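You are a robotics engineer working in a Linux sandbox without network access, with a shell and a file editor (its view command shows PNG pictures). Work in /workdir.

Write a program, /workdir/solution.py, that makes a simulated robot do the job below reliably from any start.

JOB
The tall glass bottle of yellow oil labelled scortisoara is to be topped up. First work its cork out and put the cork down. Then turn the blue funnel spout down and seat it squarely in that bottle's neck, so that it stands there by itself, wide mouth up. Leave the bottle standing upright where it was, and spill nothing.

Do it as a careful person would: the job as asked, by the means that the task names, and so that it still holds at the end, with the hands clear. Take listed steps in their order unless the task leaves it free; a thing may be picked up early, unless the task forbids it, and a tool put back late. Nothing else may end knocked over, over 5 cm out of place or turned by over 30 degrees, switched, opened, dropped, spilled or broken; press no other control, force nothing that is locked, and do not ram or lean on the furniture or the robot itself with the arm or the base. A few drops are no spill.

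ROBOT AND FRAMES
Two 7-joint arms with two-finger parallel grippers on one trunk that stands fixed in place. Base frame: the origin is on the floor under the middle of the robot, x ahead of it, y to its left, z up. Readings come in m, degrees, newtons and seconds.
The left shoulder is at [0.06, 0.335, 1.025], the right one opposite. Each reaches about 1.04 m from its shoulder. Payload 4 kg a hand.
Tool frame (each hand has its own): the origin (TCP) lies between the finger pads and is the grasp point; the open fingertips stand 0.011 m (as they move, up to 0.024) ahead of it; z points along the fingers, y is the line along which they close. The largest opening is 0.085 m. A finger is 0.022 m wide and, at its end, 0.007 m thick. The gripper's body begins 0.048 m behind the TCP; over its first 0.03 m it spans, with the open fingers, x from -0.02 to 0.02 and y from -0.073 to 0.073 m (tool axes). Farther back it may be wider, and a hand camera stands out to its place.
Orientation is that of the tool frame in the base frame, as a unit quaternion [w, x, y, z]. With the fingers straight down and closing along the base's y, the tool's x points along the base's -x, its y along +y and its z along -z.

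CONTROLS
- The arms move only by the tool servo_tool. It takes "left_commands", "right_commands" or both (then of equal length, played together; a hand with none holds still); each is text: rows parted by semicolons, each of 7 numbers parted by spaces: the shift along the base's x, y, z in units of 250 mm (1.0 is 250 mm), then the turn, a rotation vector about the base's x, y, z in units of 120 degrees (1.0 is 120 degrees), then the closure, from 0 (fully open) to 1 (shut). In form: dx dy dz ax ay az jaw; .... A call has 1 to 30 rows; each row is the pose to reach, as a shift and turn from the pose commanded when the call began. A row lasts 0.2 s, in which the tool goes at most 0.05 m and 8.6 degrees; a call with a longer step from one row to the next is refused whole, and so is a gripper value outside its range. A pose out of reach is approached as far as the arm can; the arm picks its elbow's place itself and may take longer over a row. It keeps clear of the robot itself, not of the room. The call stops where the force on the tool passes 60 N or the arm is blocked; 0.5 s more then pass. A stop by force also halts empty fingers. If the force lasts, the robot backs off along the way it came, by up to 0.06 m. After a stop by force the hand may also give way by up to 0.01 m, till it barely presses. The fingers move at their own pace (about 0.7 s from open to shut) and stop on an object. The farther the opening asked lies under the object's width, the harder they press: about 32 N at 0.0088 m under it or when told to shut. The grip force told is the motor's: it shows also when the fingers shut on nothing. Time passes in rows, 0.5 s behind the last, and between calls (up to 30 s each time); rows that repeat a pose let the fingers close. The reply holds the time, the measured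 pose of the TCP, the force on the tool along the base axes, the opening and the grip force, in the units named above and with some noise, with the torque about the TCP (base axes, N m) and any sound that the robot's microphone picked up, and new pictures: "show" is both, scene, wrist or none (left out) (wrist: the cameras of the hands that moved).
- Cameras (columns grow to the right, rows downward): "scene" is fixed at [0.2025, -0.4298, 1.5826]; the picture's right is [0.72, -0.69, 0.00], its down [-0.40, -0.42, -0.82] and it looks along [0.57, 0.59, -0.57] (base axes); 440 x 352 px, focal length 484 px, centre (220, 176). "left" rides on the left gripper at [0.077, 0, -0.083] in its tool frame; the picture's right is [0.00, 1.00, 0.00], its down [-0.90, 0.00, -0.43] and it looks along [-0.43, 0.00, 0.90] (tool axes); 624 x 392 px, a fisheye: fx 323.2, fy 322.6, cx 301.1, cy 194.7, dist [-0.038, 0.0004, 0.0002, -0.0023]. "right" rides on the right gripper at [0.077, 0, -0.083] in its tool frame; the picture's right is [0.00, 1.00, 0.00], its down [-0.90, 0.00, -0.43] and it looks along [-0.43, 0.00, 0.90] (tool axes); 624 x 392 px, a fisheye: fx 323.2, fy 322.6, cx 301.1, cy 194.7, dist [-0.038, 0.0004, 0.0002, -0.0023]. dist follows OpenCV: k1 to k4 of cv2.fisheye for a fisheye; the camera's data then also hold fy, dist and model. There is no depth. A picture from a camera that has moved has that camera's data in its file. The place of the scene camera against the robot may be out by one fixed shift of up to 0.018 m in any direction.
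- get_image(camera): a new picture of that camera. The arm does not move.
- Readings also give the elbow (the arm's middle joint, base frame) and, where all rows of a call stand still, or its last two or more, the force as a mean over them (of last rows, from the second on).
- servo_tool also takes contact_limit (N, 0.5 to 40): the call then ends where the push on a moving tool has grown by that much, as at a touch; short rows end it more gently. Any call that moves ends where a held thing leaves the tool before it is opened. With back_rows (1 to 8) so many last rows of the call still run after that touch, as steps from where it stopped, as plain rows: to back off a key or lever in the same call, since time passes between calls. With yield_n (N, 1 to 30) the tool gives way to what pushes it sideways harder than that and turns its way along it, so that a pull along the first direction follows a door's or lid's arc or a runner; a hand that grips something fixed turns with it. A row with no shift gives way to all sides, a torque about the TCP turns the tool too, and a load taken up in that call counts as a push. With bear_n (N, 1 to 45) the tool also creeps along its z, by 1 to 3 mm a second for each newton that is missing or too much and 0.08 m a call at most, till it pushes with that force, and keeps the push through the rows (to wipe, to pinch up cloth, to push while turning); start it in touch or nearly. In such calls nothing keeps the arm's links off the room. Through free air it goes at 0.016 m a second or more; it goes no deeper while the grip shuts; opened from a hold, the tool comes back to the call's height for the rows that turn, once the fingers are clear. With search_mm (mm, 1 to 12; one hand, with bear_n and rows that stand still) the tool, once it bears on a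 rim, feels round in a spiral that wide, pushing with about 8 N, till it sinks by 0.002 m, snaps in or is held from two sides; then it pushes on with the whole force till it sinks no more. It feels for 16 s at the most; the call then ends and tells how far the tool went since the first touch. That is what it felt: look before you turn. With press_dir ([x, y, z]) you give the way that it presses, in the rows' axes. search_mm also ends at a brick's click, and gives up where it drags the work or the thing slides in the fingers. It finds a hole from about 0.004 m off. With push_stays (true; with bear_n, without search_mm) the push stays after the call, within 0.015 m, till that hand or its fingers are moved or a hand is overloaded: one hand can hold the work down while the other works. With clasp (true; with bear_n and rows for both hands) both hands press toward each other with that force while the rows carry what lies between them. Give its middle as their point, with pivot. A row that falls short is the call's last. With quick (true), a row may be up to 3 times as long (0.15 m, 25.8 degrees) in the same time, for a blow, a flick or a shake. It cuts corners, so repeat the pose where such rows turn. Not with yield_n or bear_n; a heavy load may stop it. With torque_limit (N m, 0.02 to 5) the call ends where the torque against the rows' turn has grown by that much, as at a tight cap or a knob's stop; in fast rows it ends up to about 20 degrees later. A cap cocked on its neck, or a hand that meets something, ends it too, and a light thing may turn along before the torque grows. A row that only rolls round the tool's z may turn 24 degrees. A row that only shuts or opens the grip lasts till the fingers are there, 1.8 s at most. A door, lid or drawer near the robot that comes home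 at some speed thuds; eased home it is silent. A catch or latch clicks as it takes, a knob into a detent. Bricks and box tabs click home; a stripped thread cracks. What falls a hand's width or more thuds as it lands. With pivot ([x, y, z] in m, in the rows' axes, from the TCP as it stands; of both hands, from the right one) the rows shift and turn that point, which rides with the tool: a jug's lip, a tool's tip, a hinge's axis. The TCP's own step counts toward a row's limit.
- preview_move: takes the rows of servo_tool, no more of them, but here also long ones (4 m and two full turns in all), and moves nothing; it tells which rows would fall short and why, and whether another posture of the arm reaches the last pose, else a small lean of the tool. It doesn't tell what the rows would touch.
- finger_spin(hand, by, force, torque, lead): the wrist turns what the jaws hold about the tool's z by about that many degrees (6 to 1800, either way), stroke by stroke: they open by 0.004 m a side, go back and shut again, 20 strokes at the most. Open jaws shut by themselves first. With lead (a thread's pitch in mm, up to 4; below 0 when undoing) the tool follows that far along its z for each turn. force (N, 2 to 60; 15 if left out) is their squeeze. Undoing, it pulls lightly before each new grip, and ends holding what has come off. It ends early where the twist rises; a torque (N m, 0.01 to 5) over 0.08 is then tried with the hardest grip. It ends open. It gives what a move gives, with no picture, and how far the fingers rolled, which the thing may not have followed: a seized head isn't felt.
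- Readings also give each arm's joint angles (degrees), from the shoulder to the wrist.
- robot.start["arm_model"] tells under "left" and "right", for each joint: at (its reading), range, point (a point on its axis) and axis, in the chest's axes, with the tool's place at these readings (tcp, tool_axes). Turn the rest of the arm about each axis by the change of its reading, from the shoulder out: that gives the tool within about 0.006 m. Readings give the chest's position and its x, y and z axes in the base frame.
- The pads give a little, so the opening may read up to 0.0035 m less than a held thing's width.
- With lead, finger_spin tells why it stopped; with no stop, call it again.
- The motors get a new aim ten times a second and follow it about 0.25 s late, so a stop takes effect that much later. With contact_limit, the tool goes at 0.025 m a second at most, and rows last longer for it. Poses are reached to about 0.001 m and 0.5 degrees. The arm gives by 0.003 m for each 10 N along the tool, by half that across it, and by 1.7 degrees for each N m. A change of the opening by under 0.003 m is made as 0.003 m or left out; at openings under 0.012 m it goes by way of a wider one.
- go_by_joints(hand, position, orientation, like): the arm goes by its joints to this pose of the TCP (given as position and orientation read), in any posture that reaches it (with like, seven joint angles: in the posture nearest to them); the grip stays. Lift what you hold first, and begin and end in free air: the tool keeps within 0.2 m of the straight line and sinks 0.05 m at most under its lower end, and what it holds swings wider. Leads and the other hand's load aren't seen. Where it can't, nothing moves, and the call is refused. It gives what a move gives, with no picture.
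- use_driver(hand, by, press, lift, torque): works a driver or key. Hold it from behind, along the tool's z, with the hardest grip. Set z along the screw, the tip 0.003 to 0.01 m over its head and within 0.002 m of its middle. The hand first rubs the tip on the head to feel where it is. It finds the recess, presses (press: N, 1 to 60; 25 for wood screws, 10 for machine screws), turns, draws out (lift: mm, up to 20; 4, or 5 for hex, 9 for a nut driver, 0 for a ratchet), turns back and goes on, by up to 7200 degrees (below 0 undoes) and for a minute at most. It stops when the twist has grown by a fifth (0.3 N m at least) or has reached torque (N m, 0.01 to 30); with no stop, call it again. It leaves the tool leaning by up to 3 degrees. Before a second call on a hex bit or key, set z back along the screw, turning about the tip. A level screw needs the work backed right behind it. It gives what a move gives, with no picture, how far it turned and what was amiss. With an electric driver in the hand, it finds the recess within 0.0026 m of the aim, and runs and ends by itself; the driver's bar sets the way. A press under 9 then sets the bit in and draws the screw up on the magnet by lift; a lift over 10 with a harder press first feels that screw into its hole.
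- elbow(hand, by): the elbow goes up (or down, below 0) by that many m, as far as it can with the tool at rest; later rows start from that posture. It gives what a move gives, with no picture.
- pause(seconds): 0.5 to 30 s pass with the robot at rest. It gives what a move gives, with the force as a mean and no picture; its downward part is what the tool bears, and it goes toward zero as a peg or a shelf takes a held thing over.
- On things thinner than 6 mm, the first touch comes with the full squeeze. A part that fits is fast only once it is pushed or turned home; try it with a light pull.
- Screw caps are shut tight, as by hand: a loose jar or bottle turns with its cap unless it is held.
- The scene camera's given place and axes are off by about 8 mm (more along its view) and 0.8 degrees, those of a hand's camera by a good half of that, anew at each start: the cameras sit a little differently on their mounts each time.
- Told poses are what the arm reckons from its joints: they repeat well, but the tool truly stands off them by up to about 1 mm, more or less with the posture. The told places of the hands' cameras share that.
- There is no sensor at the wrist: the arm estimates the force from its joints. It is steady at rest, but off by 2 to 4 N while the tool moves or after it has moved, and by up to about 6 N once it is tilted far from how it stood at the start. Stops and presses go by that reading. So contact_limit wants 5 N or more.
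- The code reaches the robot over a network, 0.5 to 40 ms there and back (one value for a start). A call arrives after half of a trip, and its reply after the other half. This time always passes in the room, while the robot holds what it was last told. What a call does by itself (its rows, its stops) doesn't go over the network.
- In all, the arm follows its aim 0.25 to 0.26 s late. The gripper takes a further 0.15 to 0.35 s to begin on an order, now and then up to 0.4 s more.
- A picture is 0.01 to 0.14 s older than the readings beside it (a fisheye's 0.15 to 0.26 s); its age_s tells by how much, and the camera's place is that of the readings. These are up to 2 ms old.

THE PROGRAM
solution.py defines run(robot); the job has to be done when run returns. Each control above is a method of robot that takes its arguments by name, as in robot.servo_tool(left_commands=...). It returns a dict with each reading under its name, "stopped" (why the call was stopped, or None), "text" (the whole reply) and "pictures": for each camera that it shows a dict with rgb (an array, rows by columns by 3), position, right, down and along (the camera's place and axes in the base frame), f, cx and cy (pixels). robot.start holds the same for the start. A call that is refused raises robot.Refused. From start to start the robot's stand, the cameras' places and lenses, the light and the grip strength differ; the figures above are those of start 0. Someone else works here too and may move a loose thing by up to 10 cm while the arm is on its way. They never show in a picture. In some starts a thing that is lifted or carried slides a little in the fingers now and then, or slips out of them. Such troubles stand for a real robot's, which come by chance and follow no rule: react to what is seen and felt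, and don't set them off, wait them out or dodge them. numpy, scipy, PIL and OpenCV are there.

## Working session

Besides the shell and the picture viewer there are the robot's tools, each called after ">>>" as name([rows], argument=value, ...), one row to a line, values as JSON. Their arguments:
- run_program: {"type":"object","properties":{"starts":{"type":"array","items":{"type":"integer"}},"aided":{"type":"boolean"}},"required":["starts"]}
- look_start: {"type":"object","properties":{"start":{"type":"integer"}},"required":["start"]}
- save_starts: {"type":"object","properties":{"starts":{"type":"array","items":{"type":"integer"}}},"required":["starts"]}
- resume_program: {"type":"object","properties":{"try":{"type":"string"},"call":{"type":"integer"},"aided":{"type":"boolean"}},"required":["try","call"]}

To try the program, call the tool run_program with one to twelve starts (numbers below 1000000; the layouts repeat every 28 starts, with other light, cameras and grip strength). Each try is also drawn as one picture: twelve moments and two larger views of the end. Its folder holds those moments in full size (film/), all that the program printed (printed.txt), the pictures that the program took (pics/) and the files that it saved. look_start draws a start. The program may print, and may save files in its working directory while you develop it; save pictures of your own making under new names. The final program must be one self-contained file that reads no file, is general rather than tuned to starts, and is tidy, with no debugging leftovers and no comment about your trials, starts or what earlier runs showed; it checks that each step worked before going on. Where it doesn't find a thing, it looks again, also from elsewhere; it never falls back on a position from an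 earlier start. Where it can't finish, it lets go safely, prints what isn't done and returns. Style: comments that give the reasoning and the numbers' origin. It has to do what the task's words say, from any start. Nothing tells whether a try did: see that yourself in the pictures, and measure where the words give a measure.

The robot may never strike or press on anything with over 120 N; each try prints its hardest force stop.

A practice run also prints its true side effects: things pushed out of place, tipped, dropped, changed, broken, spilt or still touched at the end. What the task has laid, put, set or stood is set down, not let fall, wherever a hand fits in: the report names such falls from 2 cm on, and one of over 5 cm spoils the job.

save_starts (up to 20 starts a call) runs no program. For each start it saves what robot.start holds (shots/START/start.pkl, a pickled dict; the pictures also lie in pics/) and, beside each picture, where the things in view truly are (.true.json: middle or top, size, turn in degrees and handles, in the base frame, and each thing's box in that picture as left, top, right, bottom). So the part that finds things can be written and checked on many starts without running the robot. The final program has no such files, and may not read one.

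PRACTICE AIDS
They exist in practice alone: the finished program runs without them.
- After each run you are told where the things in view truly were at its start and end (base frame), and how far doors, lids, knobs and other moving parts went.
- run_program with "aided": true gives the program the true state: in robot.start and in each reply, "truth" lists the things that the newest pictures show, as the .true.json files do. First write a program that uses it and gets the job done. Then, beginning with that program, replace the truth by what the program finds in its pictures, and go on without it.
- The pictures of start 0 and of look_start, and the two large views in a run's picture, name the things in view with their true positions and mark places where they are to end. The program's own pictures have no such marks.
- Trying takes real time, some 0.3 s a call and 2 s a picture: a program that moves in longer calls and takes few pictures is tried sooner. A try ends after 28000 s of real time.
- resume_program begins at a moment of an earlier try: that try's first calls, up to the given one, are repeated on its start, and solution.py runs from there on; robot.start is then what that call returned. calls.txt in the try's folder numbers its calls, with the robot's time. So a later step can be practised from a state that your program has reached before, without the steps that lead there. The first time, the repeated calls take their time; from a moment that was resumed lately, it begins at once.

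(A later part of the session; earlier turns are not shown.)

```bash
cd /workdir && cat build.sh && cat src/a_head.py && cat src/b_vision.py
```

```text
#!/bin/bash
cd /workdir
cat src/a_head.py src/b_vision.py src/c_arms.py src/d_job.py > final.py
if [ "$1" = final ]; then cp final.py solution.py; else cat final.py src/z_dev.py $1 > solution.py; fi
python3 -m py_compile solution.py && wc -l solution.py
"""Uncork the scortisoara oil bottle and seat the blue funnel in its neck.

The left hand steadies the bottle while the right hand works the cork out and stands it on the
table. The left hand then takes the funnel by its spout, rolls it over and, guided by both hand
cameras, lowers it into the neck. Lengths are in m and angles in degrees, in the base frame.
"""
import cv2
import numpy as np
from scipy import ndimage
from scipy.optimize import least_squares, minimize
from scipy.spatial.transform import Rotation

UP = np.array([0.0, 0.0, 1.0])

# The work place.
TABLE_Z = 0.75
CLEAR_Z = TABLE_Z + 0.33            # corks reach 0.23, and a hand hangs up to 0.1 under its TCP
WRIST_X = 0.53                      # chair backs stand at x = 0.4, as high as a low wrist

# Sizes of the things, measured in pictures. Heights count from the table.
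BOTTLE_SIDE = 0.046                 # the body is square
LIP_HEIGHT, LIP_RADIUS = 0.211, 0.015
LABEL_HEIGHT, LABEL_HALF = 0.062, (0.0205, 0.013)
CORK_TOP, CORK_LENGTH, CORK_WIDTH = 0.2275, 0.029, 0.0215
FUNNEL_LENGTH, FUNNEL_RADIUS = 0.125, 0.0575
SPOUT_LENGTH, SPOUT_WIDTH = 0.052, 0.018

# Round things as convex parts, each a list of (distance along the axis, radius).
CORK = [[(0.0, 0.0108), (CORK_LENGTH, 0.009)]]                      # from its top
SPOUT = [(0.0, 0.0055), (SPOUT_LENGTH, 0.0078)]                     # from its tip
FUNNEL = [SPOUT, [(SPOUT_LENGTH, 0.0078), (0.118, FUNNEL_RADIUS), (FUNNEL_LENGTH, FUNNEL_RADIUS)]]

# The gripper.
OPEN, SHUT = 0.085, 0.0
HAND_LENGTH = 0.31                  # from the wrist to the TCP
TRIES = 5                           # of any one step


class Failure(Exception):
    """A step could not be done, also on trying again."""


def unit(v):
    return v / np.linalg.norm(v, axis=-1, keepdims=True)


def flat(v):
    return np.asarray(v) * [1.0, 1.0, 0.0]


def at_height(point, z):
    return flat(point) + UP * z


def heading(yaw):
    return np.array([np.cos(np.radians(yaw)), np.sin(np.radians(yaw)), 0.0])


def yaw_of(v):
    return np.degrees(np.arctan2(v[1], v[0]))


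def angle_between(a, b):
    return np.degrees(np.arccos(np.clip(unit(a) @ unit(b), -1, 1)))


def apart(a, b):
    """Distance between two points, seen from above."""
    return np.linalg.norm(flat(a - b))


def across(axis):
    """Two unit vectors square to the axis and to each other."""
    first = unit(np.cross(axis, np.eye(3)[np.argmin(np.abs(axis))]))
    return first, np.cross(axis, first)


def ramp(x, low, high):
    return np.clip((x - low) / (high - low), 0, 1)


# ---------------------------------------------------------------------------------------------
# Seeing
# ---------------------------------------------------------------------------------------------

class View:
    """A hand camera's fisheye picture, with its geometry and a 0..1 map for each colour."""

    def __init__(self, picture, mount_error=(0.0, 0.0, 0.0)):
        self.axes = np.array([picture["right"], picture["down"], picture["along"]], float)
        self.position = np.asarray(picture["position"], float) + np.dot(mount_error, self.axes)
        self.focal = np.array([picture["f"], picture["fy"]])
        self.centre = np.array([picture["cx"], picture["cy"]])
        self.lens = np.r_[picture["dist"][::-1], 1.0]
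        rgb = cv2.GaussianBlur(picture["rgb"].astype(np.float32) / 255, (0, 0), 0.7)
        self.shade = np.log(rgb.mean(axis=2) + 0.04)    # logarithmic: edges ignore the exposure
        hue, sat, value = cv2.split(cv2.cvtColor(rgb, cv2.COLOR_RGB2HSV))
        hue = (hue + 120) % 360 - 120                   # red in the middle of the scale
        value = value / np.percentile(value, 90)        # relative to the white table
        # Hue / saturation in this room's warm light: cork 14-23 / 0.75-0.95, label 21-28 / 0.85,
        # oil 42-52 / 0.8-0.95, table 10-30 / under 0.2 (0.35 in shadow). The green oils have
        # nearly the yellow one's hue, but only 0.7 of its brightness.
        self.cork = ramp(hue, 4, 9) * ramp(hue, 33, 28) * ramp(sat, 0.45, 0.70)
        self.label = (ramp(hue, 10, 16) * ramp(hue, 37, 31) * ramp(sat, 0.55, 0.72)
                      * ramp(value, 0.45, 0.65))
        self.oil = (ramp(hue, 32, 38) * ramp(hue, 66, 58) * ramp(sat, 0.45, 0.68)
                    * ramp(value, 0.55, 0.85))
        self.table = np.float32((value > 0.5) & (sat < np.where((hue > -15) & (hue < 70), 0.42, 0.1)))
        # In light or shadow the funnel has 1.4 times as much blue as green; the table has 0.9,
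        # the gripper under 1.0. Pink pots have that too, but far more red than blue.
        red, green, blue = cv2.split(rgb + 0.02)
        self.blue = ramp(blue / green, 0.98, 1.22) * ramp(red / blue, 1.35, 1.15)

    def project(self, points):
        local = (points - self.position) @ self.axes.T
        off_axis = np.hypot(local[..., 0], local[..., 1]) + 1e-12
        theta = np.arctan2(off_axis, local[..., 2])
        scale = theta * np.polyval(self.lens, np.minimum(theta, 1.3) ** 2) / off_axis
        return self.centre + self.focal * local[..., :2] * scale[..., None]

    def rays(self, pixels):
        plane = (pixels - self.centre) / self.focal
        bent = np.linalg.norm(plane, axis=-1, keepdims=True) + 1e-12
        theta = bent
        for _ in range(6):
            theta = bent / np.polyval(self.lens, theta ** 2)
        return np.concatenate([plane / bent * np.sin(theta), np.cos(theta)], -1) @ self.axes

    def sample(self, image, points, outside=0.0):
        """The image's values where the points appear."""
        return pick(image, self.project(points), outside)

    def frame(self, point):
        """Level unit vectors at a point: toward the camera, and to the camera's right."""
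        toward = unit(flat(self.position - point))
        return toward, np.cross(UP, toward)

    def outline(self, image):
        """Rays through the places where a colour map passes one half, to part of a pixel."""
        level = image - 0.5
        pixels = []
        for a, b, step in ((level[:, :-1], level[:, 1:], (1, 0)), (level[:-1], level[1:], (0, 1))):
            row, column = np.nonzero((a > 0) != (b > 0))
            part = a[row, column] / (a[row, column] - b[row, column])
            pixels.append(np.c_[column, row] + part[:, None] * step)
        return self.rays(np.vstack(pixels))


def pick(image, pixels, outside=0.0):
    return ndimage.map_coordinates(image, [pixels[..., 1], pixels[..., 0]], np.float32,
                                   order=1, cval=outside)


def mount_error(view, tcp, tool, opening):
    """How far a hand camera sits from its told place, in its own axes, and how well that fits.

    The open finger pads are the reference: 22 x 37.5 mm, ending 11 mm ahead of the TCP, with a
    dark inner face and a light upper side. Matching their edges also takes up the camera's small
    turn where it matters, near the fingers.
    """
    points, lighter = [], []
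    for side in (-1, 1):
        y = side * opening / 2
        # Each edge: its two ends and the way to its lighter side, in tool axes; how many points.
        for start, end, light, count in (
                ((-0.008, y, 0.011), (0.008, y, 0.011), (0, 0, 1), 8),                  # pad's end
                ((-0.011, y, -0.02), (-0.011, y, 0.007), (-1, 0, 0), 10),               # underside
                ((0.011, y + side * 0.0009, -0.022), (0.011, y + side * 0.0009, 0.007),
                 (0, side, 0), 10),                                                     # upper side
                ((0.011, y + side * 0.002, -0.0265), (0.011, y + side * 0.006, -0.0265),
                 (0, 0, 1), 6)):                                                        # its root
            line = tcp + np.linspace(start, end, count) @ tool.T
            along = unit(view.project(line[-1]) - view.project(line[0]))
            normal = np.array([-along[1], along[0]])
            towards = view.project(line[0] + 0.001 * tool @ light) - view.project(line[0])
            points.append(line)
            lighter.append(np.tile(normal * np.sign(normal @ towards), (count, 1)))
    points, lighter = np.vstack(points), np.vstack(lighter)

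    def contrast(errors, gap):
        pixels = view.project(points - (errors @ view.axes)[..., None, :])
        step = pick(view.shade, pixels + gap * lighter) - pick(view.shade, pixels - gap * lighter)
        return np.tanh(step / 0.6).mean(axis=-1)

    # Mounts are off by some 4 mm, and up to four times that along the view.
    grid = np.mgrid[-14:14.1:1.4, -14:14.1:1.4, -30:30.1:3].reshape(3, -1).T / 1000
    best = grid[np.argmax(contrast(grid, 3.0))]
    for gap in (2.0, 1.0):
        best = minimize(lambda e: -contrast(e, gap), best, method="Nelder-Mead", options={
            "initial_simplex": best + np.vstack([np.zeros(3), np.eye(3) * 0.001]),
            "xatol": 2e-5, "fatol": 1e-4}).x
    return best, contrast(best, 2.0)


class Body:
    """A round thing's pose: the point where its shape begins, and the way its axis runs."""

    def __init__(self, shape, origin, axis):
        self.shape, self.origin, self.axis = shape, np.asarray(origin, float), unit(axis)

    def at(self, distance):
        return self.origin + np.multiply.outer(distance, self.axis)

    def rings(self, part):
        angles = np.linspace(0, 2 * np.pi, 36, endpoint=False)[:, None]
        first, second = across(self.axis)
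        circle = np.cos(angles) * first + np.sin(angles) * second
        return np.vstack([self.at(distance) + radius * circle for distance, radius in part])

    def gap(self, view, rays):
        """How far each ray passes outside the silhouette (below 0: inside), in m."""
        sight = self.at(self.shape[-1][-1][0] / 2) - view.position
        reach = np.linalg.norm(sight)
        screen = np.array(across(sight / reach)).T

        def on_screen(directions):
            return directions @ screen / np.maximum(directions @ sight / reach ** 2, 1e-6)[:, None]

        spots, gaps = on_screen(rays), []
        for part in self.shape:
            points = on_screen(self.rings(part) - view.position)
            hull = points[cv2.convexHull(np.float32(points), returnPoints=False)[:, 0]]
            normals = unit((np.roll(hull, -1, axis=0) - hull) @ [[0, -1], [1, 0]])
            gaps.append((spots @ normals.T - (hull * normals).sum(axis=1)).max(axis=1))
        return np.min(gaps, axis=0)

    def distance_along(self, view, rays):
        """Where along the axis each ray passes it."""
        square = self.axis - rays * (rays @ self.axis)[:, None]
        return square @ (view.position - self.origin) / np.maximum(square @ self.axis, 1e-6)


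def fit_body(guess, view, rays, slack, leans=False):
    """Move a body till its silhouette follows the outline rays; also gives the length matched.

    It moves across the line of sight, and either leans sideways or, unwillingly, comes nearer or
    farther: one picture tells no more. The band in which outline points count narrows round by
    round, which sheds the edges of whatever hides the body or touches it in the picture.
    """
    body = guess
    sight = guess.origin - view.position
    pixel = np.linalg.norm(sight) / view.focal[0]
    shifts = np.array([*across(unit(sight)), unit(sight) * (not leans)])
    lean = unit(np.cross(guess.axis, sight)) * 10 * leans
    stiffness = np.array([0.02, 0.02, 0.02 if leans else 0.4])

    def moved(p):
        return Body(guess.shape, guess.origin + p @ shifts, guess.axis + p[2] * lean)

    found = np.zeros(3)
    for band in np.geomspace(slack, max(2 * pixel, 0.0015), 4):
        near = rays[np.abs(body.gap(view, rays)) < band]
        near = near[::len(near) // 400 + 1]

        def misfit(p):
            gaps = moved(p).gap(view, near) / (band / 3)
            return np.r_[np.sign(gaps) * np.sqrt(np.log1p(gaps ** 2)), stiffness * p / (band / 3)]

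        found = least_squares(misfit, found, x_scale=0.01, max_nfev=20).x
        body = moved(found)
    # A slanting outline crosses about 1.27 rows and columns for each pixel of its length.
    return body, (np.abs(body.gap(view, rays)) < max(1.5 * pixel, 0.001)).sum() * pixel / 1.27


def meet(sightings, height):
    """The point nearest to all sight lines, each a (view, point seen), at about that height."""
    rows, values = [UP / 0.001], [height / 0.001]       # heights are known to a millimetre
    for view, point in sightings:
        sight = point - view.position
        # What is left of a camera's error grows by half a degree beyond its fingers.
        doubt = 0.0007 + 0.008 * abs(np.linalg.norm(sight) - 0.12)
        for normal in across(unit(sight)):
            rows.append(normal / doubt)
            values.append(normal @ point / doubt)
    return np.linalg.lstsq(np.array(rows), np.array(values), rcond=None)[0]


def find_band(view, image, guess, radius, slack, slack_up=0.0):
    """A point on the sight line to the middle of a band that is low in the image, or None.

    Both edges must show, about two radii apart and within the slack of the guess.
    """
    step = 0.0002
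    right = view.frame(guess)[1]
    sideways = np.arange(-slack - radius - 0.005, slack + radius + 0.005, step)
    upward = np.arange(-slack_up - 0.0016, slack_up + 0.0016, step)
    points = (guess + sideways[None, :, None] * right
              + upward[:, None, None] * np.cross(right, unit(guess - view.position)))
    strips = ndimage.uniform_filter1d(view.sample(image, points), 15, axis=0)[7:-7]     # 3 mm high
    # The rise to the right, across about a pixel.
    blur = max(0.0004, np.linalg.norm(guess - view.position) / view.focal[0] * 0.7) / step
    rise = ndimage.gaussian_filter1d(strips, blur, axis=1, order=1) * blur * 2.5
    plainest, middle = 0.25, None                       # true edges make 0.5 to 1
    for half in range(round((radius - 0.0012) / step), round((radius + 0.0012) / step) + 1):
        both = np.sqrt(np.maximum(-np.roll(rise, half, axis=1), 0)
                       * np.maximum(np.roll(rise, -half, axis=1), 0)) * (np.abs(sideways) < slack)
        if both.max() > plainest:
            plainest, middle = both.max(), points[7:-7][np.unravel_index(both.argmax(), both.shape)]
    return middle


def table_grid(step):
    """The part of the table that the hands can reach."""
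    x, y = np.mgrid[0.68:1.14:step, -0.5:0.5:step]
    return np.stack([x, y, np.full_like(x, TABLE_Z)], axis=-1)


def peak(points, likeness, least):
    """The middle of the best patch of points, or None if none is alike enough."""
    best = np.argmax(likeness)
    if likeness[best] < least:
        return None
    patch = ((likeness > 0.85 * likeness[best])
             & (np.linalg.norm(points - points[best], axis=1) < 0.03))
    return np.average(points[patch], axis=0, weights=likeness[patch])


def bottle_likeness(views, feet, corked):
    """0..1 for each foot point: yellow oil with the wide orange label across it, under a cork.

    The other bottles have green or red oil, or a narrow, pale label.
    """
    oil, label, cork = [], [], []
    for view in views:
        toward, right = view.frame(feet)

        def seen(image, front, spots):
            return np.mean([view.sample(image, feet + front * toward + side * right + UP * height)
                            for side, height in spots], axis=0)

        face = BOTTLE_SIDE / 2
        oil.append(seen(view.oil, face, [(s, h) for s in (-0.015, 0, 0.015) for h in (0.09, 0.115)]))
        band = seen(view.label, face, [(s, LABEL_HEIGHT + h) for s in (-0.014, -0.005, 0.005, 0.014)
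                                       for h in (-0.008, 0.008)])
        border = [seen(view.oil, face, [(s, LABEL_HEIGHT + h) for s in (-0.01, 0, 0.01)])
                  for h in (-0.019, 0.019)]
        label.append(band * np.sqrt(border[0] * border[1]))
        cork.append(seen(view.cork, 0, [(s, CORK_TOP - h) for s in (-0.006, 0.006)
                                        for h in (0.002, 0.012)]))
    likeness = np.max(label, axis=0) * np.mean(oil, axis=0)
    return likeness * np.min(cork, axis=0) if corked else likeness


def find_bottle(views, corked):
    """The foot of the scortisoara bottle, to some 5 mm, or None."""
    feet = table_grid(0.005).reshape(-1, 3)
    return peak(feet, bottle_likeness(views, feet, corked), 0.25)


def cork_in_neck(views, foot):
    """The bottle's foot to about 2 mm, from its cork; None if no cork shows there."""
    top, sightings = at_height(foot, TABLE_Z + CORK_TOP), []
    for view in views:
        # Red things behind it can have its colour, so its two flanks are found first, as a pair.
        middle = find_band(view, -view.cork, top - 0.006 * UP, CORK_WIDTH / 2, 0.012, 0.003)
        if middle is None:
            continue
        right, rays = view.frame(top)[1], view.outline(view.cork)
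        cork = Body(CORK, top + right * (right @ (middle - top)), -UP)
        for slack in (0.005, 0.003):
            # The glass bends the view of the cork's lower part, so only the top 9 mm are used.
            upper = rays[cork.distance_along(view, rays) < 0.009]
            cork, matched = fit_body(cork, view, upper, slack)
        if matched > 0.025:                             # of some 40 mm
            sightings.append((view, cork.origin))
    return at_height(meet(sightings, TABLE_Z + CORK_TOP), TABLE_Z) if sightings else None


def corked_bottle(views):
    foot = find_bottle(views, corked=True)
    return None if foot is None else cork_in_neck(views, foot)


def label_yaw(views, foot):
    """The direction in which the labelled face looks, from where the label shows."""
    wide, high = LABEL_HALF
    sides = np.arange(-wide - 0.006, wide + 0.006, 0.001)
    weights = np.where(np.abs(sides) < wide, 1.0, -1.0)
    yaws, scores = np.arange(0, 360, 1.0), []
    for yaw in yaws:
        out = heading(yaw)
        middle = foot + out * BOTTLE_SIDE / 2 + UP * LABEL_HEIGHT
        lines = (middle + sides[:, None] * np.cross(UP, out)
                 + np.array([-0.6, 0.6])[:, None, None] * high * UP)
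        scores.append(sum(max(0.0, view.frame(middle)[0] @ out - 0.3) / 0.7
                          * ((2 * view.sample(view.label, lines) - 1) * weights).mean() ** 3
                          for view in views))
    return yaws[np.argmax(scores)]


def find_lip(view, guess, slack):
    """A point on the sight line to the middle of the open neck's lip, or None.

    Light is trapped in the thick glass bead, so that from any side it shows two dark ears, a
    lip's width apart and 3 mm under its top, against the lighter room.
    """
    ears = find_band(view, view.shade, guess - 0.003 * UP, LIP_RADIUS, slack, slack)
    return None if ears is None else ears + 0.003 * UP


def open_neck(views, foot):
    """The bottle's foot to some 5 mm, from its bare lip; None if no lip shows there."""
    lips = [(view, find_lip(view, foot + UP * LIP_HEIGHT, 0.015)) for view in views]
    sightings = [(view, middle) for view, middle in lips if middle is not None]
    return at_height(meet(sightings, TABLE_Z + LIP_HEIGHT), TABLE_Z) if sightings else None


def open_bottle(views):
    foot = find_bottle(views, corked=False)
    return None if foot is None else open_neck(views, foot)


def find_standing_funnel(views):
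    """The middle of the funnel's mouth if it stands on it, else None."""
    feet = table_grid(0.005).reshape(-1, 3)
    # Spots just inside and just outside its silhouette: toward the camera, sideways, up.
    inside = ((0, 0, 0.118), (0, 0, 0.09), (0, 0, 0.06), (0, -0.025, 0.035), (0, 0.025, 0.035),
              (0, -0.048, 0.005), (0, 0.048, 0.005), (0.048, 0, 0.005))
    outside = ((0, 0, 0.14), (0, -0.015, 0.11), (0, 0.015, 0.11), (0, -0.068, 0.005),
               (0, 0.068, 0.005), (0.07, 0, 0))
    likeness = 0.0
    for view in views:
        toward, right = view.frame(feet)
        inner, outer = (np.mean([view.sample(view.blue, feet + front * toward + side * right + UP * up)
                                 for front, side, up in spots], axis=0) for spots in (inside, outside))
        likeness = likeness + (inner - outer) / len(views)
    foot = peak(feet, likeness, 0.45)
    if foot is None:
        return None
    guess = Body(FUNNEL, foot + UP * FUNNEL_LENGTH, -UP)
    middle, sightings = 0.08, []
    for view in views:
        funnel, matched = fit_body(guess, view, view.outline(view.blue), 0.012)
        if matched > 0.1:                               # of some 350 mm
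            sightings.append((view, funnel.at(middle)))
    if not sightings:
        return None
    return at_height(meet(sightings, TABLE_Z + FUNNEL_LENGTH - middle), TABLE_Z)


def fit_raised_funnel(guess, view):
    """A funnel that is mouth up, as a camera beside it sees it, or None."""
    rays = view.outline(view.blue)
    funnel, _ = fit_body(guess, view, rays, 0.03, leans=True)
    # The cone's flanks mirror the table and lose some of their colour: they will do for a first
    # fit, but the fine one goes by spout and rim.
    along = funnel.distance_along(view, rays)
    funnel, matched = fit_body(funnel, view, rays[(along < 0.05) | (along > 0.12)], 0.006, leans=True)
    return funnel if matched > 0.06 else None           # of some 170 mm


def cross_bearing(sightings, height):
    """Where two sight lines, each a (view, point seen), cross as seen from above."""
    normals = [view.frame(point)[1] for view, point in sightings]
    offsets = [normal @ point for normal, (_, point) in zip(normals, sightings)]
    return np.linalg.solve([*normals, UP], [*offsets, height])


def spout_over_neck(own, other, funnel, lip):
    """The held funnel and the lip, or None; seen by the hand that holds it and by the other.

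    Both are measured in the same two pictures, so that what is left of the cameras' errors shifts
    them alike and drops out of the aim.
    """
    closing = own.axes[0]
    for _ in range(3):
        seen = fit_raised_funnel(funnel, other)
        if seen is None:
            return None
        # The pads keep the spout in the plane between them, which gives the distance and the
        # lean that the other camera can't tell.
        sight = seen.origin - other.position
        tip = seen.origin + sight * ((funnel.origin - seen.origin) @ closing) / (sight @ closing)
        axis = np.cross(closing, np.cross(sight, seen.axis))
        funnel = Body(FUNNEL, tip, axis * np.sign(axis[2]))
    # That fit is good to a millimetre; the spout's own end, where it shows under the fingers, to
    # half of one. The hand's camera has it blue between dark fingers, the other one dark against
    # the table.
    end, radius = funnel.at(0.005), SPOUT[0][1]
    own_end = find_band(own, -own.blue, end, radius, 0.008, 0.003)
    other_end = find_band(other, other.shade, end, radius, 0.0018, 0.003)
    lips = [(view, find_lip(view, lip, 0.01)) for view in (own, other)]
    if own_end is None or any(point is None for _, point in lips):
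        return None
    end = cross_bearing([(own, own_end), (other, end if other_end is None else other_end)], end[2])
    return Body(FUNNEL, end - 0.005 * funnel.axis, funnel.axis), cross_bearing(lips, lip[2])


def funnel_in_neck(view, lip):
    """How deep the spout stands in the neck, and how far the funnel leans; None if it is not there."""
    funnel = fit_raised_funnel(Body(FUNNEL, lip - 0.045 * UP, UP), view)
    ears = find_lip(view, lip, 0.008)
    if funnel is None or ears is None:
        return None
    # The rim is seen best. It is taken to be as far off as the neck.
    toward, sight = view.frame(lip)[0], funnel.at(FUNNEL_LENGTH) - view.position
    rim = view.position + sight * ((lip - view.position) @ toward) / (sight @ toward)
    return FUNNEL_LENGTH - (rim - ears)[2], angle_between(rim - ears, UP)


def free_spot(views, wanted):
    """The place nearest to the wanted one with a hand's breadth of bare table round it, or None.

    A spot that one camera can't see, behind something tall, another one usually can.
    """
    step = 0.005
    points = table_grid(step)
    bare = np.max([view.sample(view.table, points) for view in views], axis=0) > 0.5
    room = ndimage.distance_transform_edt(np.pad(ndimage.median_filter(bare, 3), 1))[1:-1, 1:-1]
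    spots = points[room * step > 0.06]
    return spots[np.argmin(np.linalg.norm(spots - wanted, axis=1))] if len(spots) else None
```

```bash
cd /workdir && cat src/c_arms.py && cat src/z_dev.py && cat x3.py
```

```text
# ---------------------------------------------------------------------------------------------
# Moving
# ---------------------------------------------------------------------------------------------

def turn(axis, degrees):
    return Rotation.from_rotvec(np.asarray(axis) * degrees, degrees=True).as_matrix()


def pointing(yaw, pitch=0.0, roll=0.0):
    """Tool axes with the fingers along yaw and dipped by pitch. At roll 0 the camera is on top."""
    level = np.array([[0, 0, 1], [0, -1, 0], [1, 0, 0]])
    return Rotation.from_euler("ZYX", [yaw, pitch, roll], degrees=True).as_matrix() @ level


class Arm:
    """One arm. It keeps the pose last commanded, from which the rows of a call count."""

    def __init__(self, robot, name):
        self.robot, self.name = robot, name
        self.note(robot.start)
        self.position, self.tool = self.tcp, self.axes
        self.opening = OPEN
        self.mount_error = np.zeros(3)

    def note(self, reply):
        self.tcp = np.array(reply[self.name + "_position"])
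        self.axes = Rotation.from_quat(np.roll(reply[self.name + "_orientation"], -1)).as_matrix()
        self.width = reply[self.name + "_width"]
        self.joints = reply[self.name + "_joint angles"]

    def follow(self, poses, **options):
        """Run through (position, tool axes) poses; False if the hand was stopped or fell short."""
        rows = [[*(position - self.position) / 0.25,
                 *Rotation.from_matrix(tool @ self.tool.T).as_rotvec(degrees=True) / 120,
                 1 - self.opening / OPEN] for position, tool in poses]
        text = "; ".join(" ".join(f"{number:.5f}" for number in row) for row in rows)
        reply = self.robot.servo_tool(**{self.name + "_commands": text}, show="none", **options)
        self.note(reply)
        arrived = not reply["stopped"] and np.linalg.norm(self.tcp - poses[-1][0]) < 0.01
        self.position, self.tool = poses[-1] if arrived else (self.tcp, self.axes)
        return arrived

    def reach(self, position=None, tool=None, step=0.04, **options):
        """Go straight to a pose, by so many m (and up to 7 degrees) a row; True if it got there."""
        shift = np.zeros(3) if position is None else position - self.position
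        twist = Rotation.from_matrix(np.eye(3) if tool is None else tool @ self.tool.T)
        count = np.ceil(max(np.linalg.norm(shift) / step, np.degrees(twist.magnitude()) / 7, 1))
        poses = [(self.position + shift * part, turn(twist.as_rotvec(), np.degrees(part)) @ self.tool)
                 for part in np.arange(1, count + 1) / count]
        return all(self.follow(poses[first:first + 30], **options)
                   for first in range(0, len(poses), 30))

    def move(self, position=None, tool=None, step=0.04):
        """As reach, through free air, where nothing may be in the way."""
        if not self.reach(position, tool, step):
            raise Failure(f"the {self.name} arm could not get where it had to go")

    def back_off(self, distance):
        self.move(self.position - distance * self.tool[:, 2], step=0.02)

    def set_down(self, lowest, margin):
        """Lower what is held till the table bears it, which is within the margin of the lowest place."""
        self.move(lowest + (margin + 0.005) * UP, step=0.03)
        for _ in range(TRIES):
            self.reach(lowest, step=0.005, contact_limit=5)
            if self.tcp[2] < lowest[2] + margin:        # a stop above that is the reading's noise
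                return

    def travel(self, position, tool):
        """Go to a pose by way of a height at which the hand clears everything on the table."""
        if self.position[2] < CLEAR_Z - 0.005:
            self.move(at_height(self.position, CLEAR_Z))
        self.move(at_height(position, max(position[2], CLEAR_Z)), tool)
        if position[2] < CLEAR_Z:
            self.move(position)

    def swing(self, position, tool):
        """Go to a pose in free air with the elbow up and the wrist in the middle of its ranges."""
        quaternion = np.roll(Rotation.from_matrix(tool).as_quat(), 1)
        self.note(self.robot.go_by_joints(hand=self.name, position=list(map(float, position)),
                                          orientation=list(map(float, quaternion)),
                                          like=[20, 37, 1, 132, -4, -69, 0]))
        if np.linalg.norm(self.tcp - position) > 0.01:
            raise Failure(f"the {self.name} arm was stopped on its way to the table")
        self.position, self.tool = position, tool

    def grip(self, opening):
        """Open or shut to that width, and wait for the fingers, which begin up to 0.75 s late."""
        self.opening = opening
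        self.follow([(self.position, self.tool)] * 4)

    def holds(self, size):
        """Whether the shut fingers stand a thing's width apart. The pads give by up to 3.5 mm."""
        return self.opening == SHUT and size - 0.007 < self.width < size + 0.005

    def picture(self):
        # Pictures are up to 0.26 s older than the pose told with them, so the arm rests first.
        self.note(self.robot.pause(seconds=0.5))
        return self.robot.get_image(camera=self.name)["pictures"][self.name]

    def look(self):
        return View(self.picture(), self.mount_error)

    def calibrate(self):
        """Find the camera's true place from the open fingers; gives the view it was found in."""
        picture = self.picture()
        error, contrast = mount_error(View(picture), self.tcp, self.axes, self.width)
        if contrast > 0.4:                              # 0.7 when all edges are matched
            self.mount_error = error
        return View(picture, self.mount_error)


# ---- DEV ONLY: logging wrapper ----
import pickle as _pk, sys as _sys, traceback as _tb
class _Log:
    def __init__(s, robot):
        s.r=robot; s.Refused=robot.Refused; s.start=robot.start; s.n=0; s.pics=[]; s.last={}; s.truth={}; s.f=open('log.txt','w')
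        s.note(robot.start,'start')
    def note(s,o,tag):
        s.last.update({k:v for k,v in o.items() if k.startswith(('left_','right_'))})
        for t in o.get('truth',[]) or []:
            if 'centre' not in t: continue
            old=s.truth.get(t['name'])
            same=[u for u in o['truth'] if u['name']==t['name']]
            if old is None: t=max(same,key=lambda u:u['centre'][1])
            else: t=min(same,key=lambda u:np.linalg.norm(np.array(u['centre'])-old['centre']))
            if old is None or np.linalg.norm(np.array(t['centre'])-old['centre'])<.125 or t['name']=='funnel' or t['centre'][1]>old['centre'][1]: s.truth[t['name']]=t
        print('##',s.n,tag,'\n   ',o['text'].replace('\n',' | '),file=s.f)
        if o.get('truth'): print('    TRUTH',[(t['name'],t['centre'],t.get('size'),t.get('yaw'),t.get('tilt')) for t in s.truth.values() if t['name'] in ('cork','funnel','oil bottle')],file=s.f)
        s.f.flush()
        for c,p in (o.get('pictures') or {}).items(): s.pics.append(dict(p,cam=c,tag='#%d '%s.n+tag,truth=o.get('truth'),read=dict(s.last)))
        s.n+=1
        return o
    def __getattr__(s,name):
        def call(**kw):
            fr=_sys._getframe(1); st=[]
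            while fr and fr.f_code.co_name!='run':
                if isinstance(fr.f_locals.get('self'),Job): st.append(fr.f_code.co_name)
                fr=fr.f_back
            who=kw.get('camera') or kw.get('hand') or ' '.join(k[:-9] for k in kw if k.endswith('_commands'))
            return s.note(getattr(s.r,name)(**kw),'%s %s %s'%('<'.join(st[:2]),name,who))
        return call
_run=run
def run(robot):
    log=_Log(robot)
    try: _run(log)
    finally: _pk.dump(log.pics,open('pics.pkl','wb'))

def DBG(*a): print(*a,file=open('dbg.txt','a'))
# force one put-back
_ins=Job.insert_spout
def _once(self):
    if not getattr(self,'done_once',False):
        self.done_once=True
        self.find_neck(False); self.aim_funnel(np.zeros(3)); return False
    return _ins(self)
Job.insert_spout=_once
```

```bash
cd /workdir && cat src/d_job.py
```

```text
# ---------------------------------------------------------------------------------------------
# The job
# ---------------------------------------------------------------------------------------------

# Places from which the left hand overlooks the table: x, y, z, yaw, pitch. The right mirrors them.
LOOKOUTS = ((0.60, 0.22, CLEAR_Z, -22, 12), (0.70, 0.32, CLEAR_Z + 0.05, -45, 22),
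            (0.66, 0.12, CLEAR_Z + 0.10, -5, 28))

# Bearings of the two hands at the neck: nearly square to each other, and such that neither camera
# has the other bottles behind the lip.
WATCH_YAW, FUNNEL_YAW = 58, -22


def lookout(arm, number):
    x, y, z, yaw, pitch = LOOKOUTS[number]
    side = 1 if arm.name == "left" else -1
    return np.array([x, side * y, z]), pointing(side * yaw, pitch)


def stayed(before, now, limit):
    return now is not None and apart(before, now) < limit


class Job:
    def __init__(self, robot):
        self.left, self.right = Arm(robot, "left"), Arm(robot, "right")
        self.views = []             # the pictures in which a thing was last searched for
        self.bottle = None          # the middle of the bottle's foot
        self.cork_spot = None       # where the cork is to stand
        self.cork_is_out = False
        self.funnel_grip = None     # the left hand's pose as it took the funnel

    # Looking ---------------------------------------------------------------------------------

    def get_ready(self):
        for arm in (self.left, self.right):
            arm.swing(*lookout(arm, 0))
            arm.calibrate()

    def search(self, what, find, *arms):
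        """Look for a thing from where these hands are, and then from the lookouts."""
        for number in (None, *range(len(LOOKOUTS))):
            if number is not None:
                for arm in arms:
                    arm.travel(*lookout(arm, number))
            self.views = [arm.look() for arm in arms]
            found = find(self.views)
            if found is not None:
                return found
        raise Failure(f"{what} was not found")

    def watch_bottle(self):
        """Put the right camera square to the left hand's view, over the other bottles' corks."""
        self.right.travel(at_height(self.bottle - 0.135 * heading(WATCH_YAW), TABLE_Z + 0.28),
                          pointing(WATCH_YAW, 6))

    # The bottle ------------------------------------------------------------------------------

    def hold_bottle(self):
        """Take the bottle by two flat sides, so that it neither lifts nor turns with its cork."""
        left = self.left
        for _ in range(TRIES):
            self.bottle = self.search("the scortisoara bottle", corked_bottle, left, self.right)
            if self.reach_bottle():
                left.grip(SHUT)
                if left.holds(BOTTLE_SIDE):
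                    return
            self.release_bottle()
            left.travel(*lookout(left, 0))
        raise Failure("the bottle could not be gripped")

    def reach_bottle(self):
        """Bring the fingers round the bottle by stages; False if it is moved meanwhile."""
        left, right = self.left, self.right

        def approach(views):
            # Of the bottle's four sides, take the one that the left arm meets from its own side.
            return (label_yaw(views, self.bottle) + 85) % 90 - 85

        yaw = approach(self.views)
        self.watch_bottle()
        left.travel(self.bottle - 0.10 * heading(yaw) + 0.20 * UP, pointing(yaw))
        views = [left.look(), right.look()]
        foot, watched = cork_in_neck(views, self.bottle), cork_in_neck(views[1:], self.bottle)
        if watched is None or not stayed(self.bottle, foot, 0.015):
            return False
        self.bottle = foot
        self.views += views
        yaw = approach(views)
        for back in (0.07, 0.0):
            # 0.11 up is just under the bottle's shoulder, and leaves the neck to the other hand.
            left.move(foot - back * heading(yaw) + 0.11 * UP, pointing(yaw), step=0.02)
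            if not stayed(watched, cork_in_neck([right.look()], watched), 0.003):
                return False
        return True

    def release_bottle(self):
        self.left.grip(OPEN)
        self.left.back_off(0.06)

    # The cork --------------------------------------------------------------------------------

    def pull_cork(self):
        right = self.right
        # In front of the bottle and to the right of the left hand, the table is empty as a rule.
        self.cork_spot = free_spot(self.views, self.bottle + 0.12 * heading(205))
        if self.cork_spot is None:
            raise Failure("there is no room on the table for the cork")
        # Dipped by 28 degrees, the hand clears the left one, and can later reach the table.
        tool = pointing(15, 28)
        for _ in range(TRIES):
            views = [right.look()]
            right.opening = 0.047
            right.move(self.bottle + CORK_TOP * UP - 0.07 * tool[:, 2], tool)
            foot = cork_in_neck([*views, right.look()], self.bottle)
            if foot is not None:
                # Here the pads cover the cork, and their lowest corner just clears the lip.
                right.move(foot + (CORK_TOP + 0.0025) * UP - 0.004 * tool[:, 2], step=0.015)
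                right.grip(SHUT)
                self.cork_is_out = self.work_cork_out()
                if self.cork_is_out:
                    return
                right.grip(0.047)
                right.back_off(0.05)
            right.opening = OPEN
            self.watch_bottle()
        raise Failure("the cork did not come out")

    def work_cork_out(self):
        """Twist the cork to and fro while drawing it up; True if it is then free and in the hand."""
        right = self.right
        if not right.holds(CORK_WIDTH):
            return False
        start, tool = right.position, right.tool
        # 13 mm of it are in the neck; 30 mm leave room for the give of both arms.
        right.follow([(start + 0.002 * row * UP, turn(UP, 8 * np.sin(row * np.pi / 3)) @ tool)
                      for row in range(1, 16)])
        if not right.holds(CORK_WIDTH):
            return False
        # A cork that is still in the neck won't come sideways.
        if not right.reach(right.position - 0.025 * unit(flat(tool[:, 2])), contact_limit=10):
            right.reach(start, tool, step=0.01)
            return False
        return right.holds(CORK_WIDTH)

    def put_cork_down(self):
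        right, spot = self.right, self.cork_spot
        right.move(at_height(spot, TABLE_Z + 0.2), step=0.03)
        right.set_down(spot + 0.024 * UP, 0.02)         # the cork's foot is 34 mm under the TCP
        if not right.holds(CORK_WIDTH):
            raise Failure("the cork slipped from the fingers")
        right.grip(0.043)
        right.move(right.position - 0.05 * right.tool[:, 2] + 0.02 * UP, step=0.02)
        right.opening = OPEN

    # The funnel ------------------------------------------------------------------------------

    def place_funnel(self):
        """Seat the funnel. One that has slid too far in the fingers is stood down and taken anew."""
        self.right.travel(*lookout(self.right, 0))
        self.release_bottle()
        for _ in range(TRIES):
            self.take_funnel()
            if self.turn_funnel_over() and self.insert_spout() and self.seat_funnel():
                return
            if self.left.holds(SPOUT_WIDTH):
                self.put_funnel_back()
            self.right.travel(*lookout(self.right, 0))
        raise Failure("the spout did not go into the neck")

    def take_funnel(self):
        """Take the standing funnel by the root of its spout, with level fingers."""
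        left = self.left
        for _ in range(TRIES):
            left.opening = OPEN
            left.travel(*lookout(left, 0))
            if self.reach_funnel(self.search("the funnel", find_standing_funnel, left, self.right)):
                self.funnel_grip = left.position, left.tool
                left.grip(SHUT)
                left.move(at_height(left.position, TABLE_Z + 0.17), step=0.015)
                if left.holds(SPOUT_WIDTH):
                    return
                left.grip(OPEN)
        raise Failure("the funnel could not be picked up")

    def reach_funnel(self, foot):
        """Bring the fingers round the spout by stages; False if the funnel is moved meanwhile."""
        left = self.left
        # The nearer the funnel, the more from the side, to keep the wrist beyond the chair.
        yaw = -np.degrees(np.arccos(np.clip((foot[0] - WRIST_X) / (HAND_LENGTH + 0.06), 0.4, 0.9)))
        left.travel(foot - 0.09 * heading(yaw) + 0.21 * UP, pointing(yaw, 18))
        # At last the pads lie just above the cone, with the spout 5 mm ahead of the TCP.
        for back, height, limit in ((0.07, 0.11, 0.02), (0.005, 0.087, 0.008)):
            seen = find_standing_funnel([left.look()])
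            if not stayed(foot, seen, limit):
                return False
            foot = seen
            left.move(foot - back * heading(yaw) + height * UP, pointing(yaw), step=0.015)
        return True

    def roll_hand(self, start):
        """Roll the left hand by half a turn, beside the bottle and beyond the funnel's sweep."""
        left = self.left
        left.move(at_height(self.bottle + 0.19 * heading(93), TABLE_Z + 0.17),
                  pointing(FUNNEL_YAW, 0, start), step=0.02)
        way = -1 if left.joints[6] > 0 else 1           # toward the middle of the wrist's range
        for roll in (90, 180):
            left.move(tool=pointing(FUNNEL_YAW, 0, start + way * roll))

    def turn_funnel_over(self):
        self.roll_hand(0)
        return self.left.holds(SPOUT_WIDTH)

    def put_funnel_back(self):
        """Stand the held funnel on its mouth where it was taken from."""
        left = self.left
        position, tool = self.funnel_grip
        if left.tool[2, 0] < 0:                         # mouth up, perhaps over the bottle
            left.travel(at_height(self.bottle + 0.19 * heading(93), TABLE_Z + 0.17), left.tool)
            self.roll_hand(180)
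        left.move(at_height(position, TABLE_Z + 0.17), tool, step=0.02)
        left.set_down(position - 0.005 * UP, 0.035)     # it may have slid down by most of its spout
        left.grip(OPEN)
        left.back_off(0.06)

    def find_neck(self, afresh):
        """See from close by that the open bottle is where it was let go, or find its new place."""
        for _ in range(TRIES):
            self.watch_bottle()
            foot = open_neck([self.right.look()], self.bottle)
            if stayed(self.bottle, foot, 0.02 if afresh else 0.009):
                self.bottle = foot if afresh else self.bottle
                return
            self.bottle, afresh = self.search("the open bottle", open_bottle, self.right), True
        raise Failure("the bottle's neck was not found")

    def aim_funnel(self, aside):
        """Hold the spout upright, 15 mm over the neck; gives its tip in the tool's axes, or None."""
        left, right = self.left, self.right
        lip = self.bottle + LIP_HEIGHT * UP
        # The tip and the axis as gripped. The funnel may have slid since, so the pictures decide.
        tip, axis = np.array([0.038, 0.0, 0.005]), np.array([-1.0, 0.0, 0.0])
        left.travel(lip + 0.018 * UP - left.tool @ tip, left.tool)
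        for _ in range(TRIES):
            views = [left.look(), right.look()]
            held = Body(FUNNEL, left.tcp + left.axes @ tip, left.axes @ axis)
            seen = spout_over_neck(*views, held, lip) if left.holds(SPOUT_WIDTH) else None
            if seen is None:
                return None
            funnel, lip = seen
            self.bottle = at_height(lip, TABLE_Z)
            tip, axis = (funnel.origin - left.tcp) @ left.axes, funnel.axis @ left.axes
            aim, lean = lip + aside + 0.015 * UP, angle_between(funnel.axis, UP)
            DBG('aim', ((aim - funnel.origin) * 1e3).round(1), round(lean, 1), (tip * 1e3).round(1), lip.round(4))
            # The lean is seen to a degree, and the neck takes up 3.
            upright = turn(unit(np.cross(funnel.axis, UP)), lean) if lean > 2.5 else np.eye(3)
            left.move(aim - upright @ left.axes @ tip, upright @ left.tool, step=0.01)
            # The spout has 1.8 mm of play in the neck; a step smaller than that needs no new look.
            if apart(aim, funnel.origin) < 0.0015 and lean <= 2.5:
                return tip
        return None

    def insert_spout(self):
        """Lower the spout into the neck as far as the fingers allow; False if it won't go in."""
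        left = self.left
        tip = None
        for attempt in range(TRIES):
            if tip is None:
                self.find_neck(afresh=attempt > 0)
            # After a second miss, aim a little to one side and then to the others.
            tip = self.aim_funnel(0.001 * heading(120 * attempt) * (attempt > 1))
            if not left.holds(SPOUT_WIDTH):
                return False
            if tip is None:
                continue
            if tip[0] < 0.026:                          # it has slid too far to reach into the neck
                return False
            hover = left.position
            # The fingers, 11 mm under the TCP, stop 7 mm short of the lip, twice the arm's error:
            # one that rested on the lip would drag the bottle over as it opens.
            left.reach(at_height(hover, TABLE_Z + LIP_HEIGHT + 0.018), step=0.004, contact_limit=5)
            depth = TABLE_Z + LIP_HEIGHT - (left.tcp + left.axes @ tip)[2]
            DBG('down', (hover - left.tcp).round(4), round(depth, 4))
            if depth > 0.006:
                return True
            left.move(hover, step=0.01)                 # the tip has met the lip
        return False

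    def seat_funnel(self):
        """Let the funnel down into the neck; False if it doesn't stay there."""
        left = self.left
        position, tool = left.position, left.tool
        neck = at_height(self.bottle, position[2])
        openings = np.arange(0.0205, 0.055, 0.008)      # from the spout's root to the seated cone
        for twist in (0, 2, 11, -10):
            if twist:
                # Spout and neck are not quite round: one that wedges early is lifted and turned.
                left.move(position, tool, step=0.015)
                for opening in openings[:0:-1]:
                    left.grip(opening)
                left.move(neck + turn(UP, twist) @ (position - neck), turn(UP, twist) @ tool)
            # As the fingers part, the cone slides down between them: it sinks and doesn't fall.
            for opening in (*openings[openings > left.opening], OPEN):
                left.grip(opening)
            left.back_off(0.1)
            seen = funnel_in_neck(self.right.look(), self.bottle + LIP_HEIGHT * UP)
            DBG('seat', seen)
            if seen is None:
                return False
            depth, lean = seen
            if depth > 0.042 and lean < 5:              # right home, it is 47 mm deep
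                return True
        if depth < 0.03 or lean > 8:
            raise Failure("the funnel does not sit squarely")
        return True

    # The end ---------------------------------------------------------------------------------

    def let_go(self):
        """Set down whatever is still carried, open both hands and draw them back."""
        if self.cork_is_out and self.right.holds(CORK_WIDTH):
            self.put_cork_down()
        if self.left.holds(SPOUT_WIDTH):
            self.put_funnel_back()
        for arm in (self.right, self.left):
            arm.grip(OPEN)
            arm.back_off(0.05)


def run(robot):
    job = Job(robot)
    steps = [("looking over the table", job.get_ready), ("steadying the bottle", job.hold_bottle),
             ("working the cork out", job.pull_cork), ("putting the cork down", job.put_cork_down),
             ("seating the funnel", job.place_funnel)]
    try:
        while steps:
            steps[0][1]()
            steps.pop(0)
    except (Failure, robot.Refused) as trouble:
        print(f"Not done, as {trouble}:", ", ".join(name for name, _ in steps))
    try:
        job.let_go()
    except (Failure, robot.Refused) as trouble:
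        print("The hands are not clear:", trouble)
```

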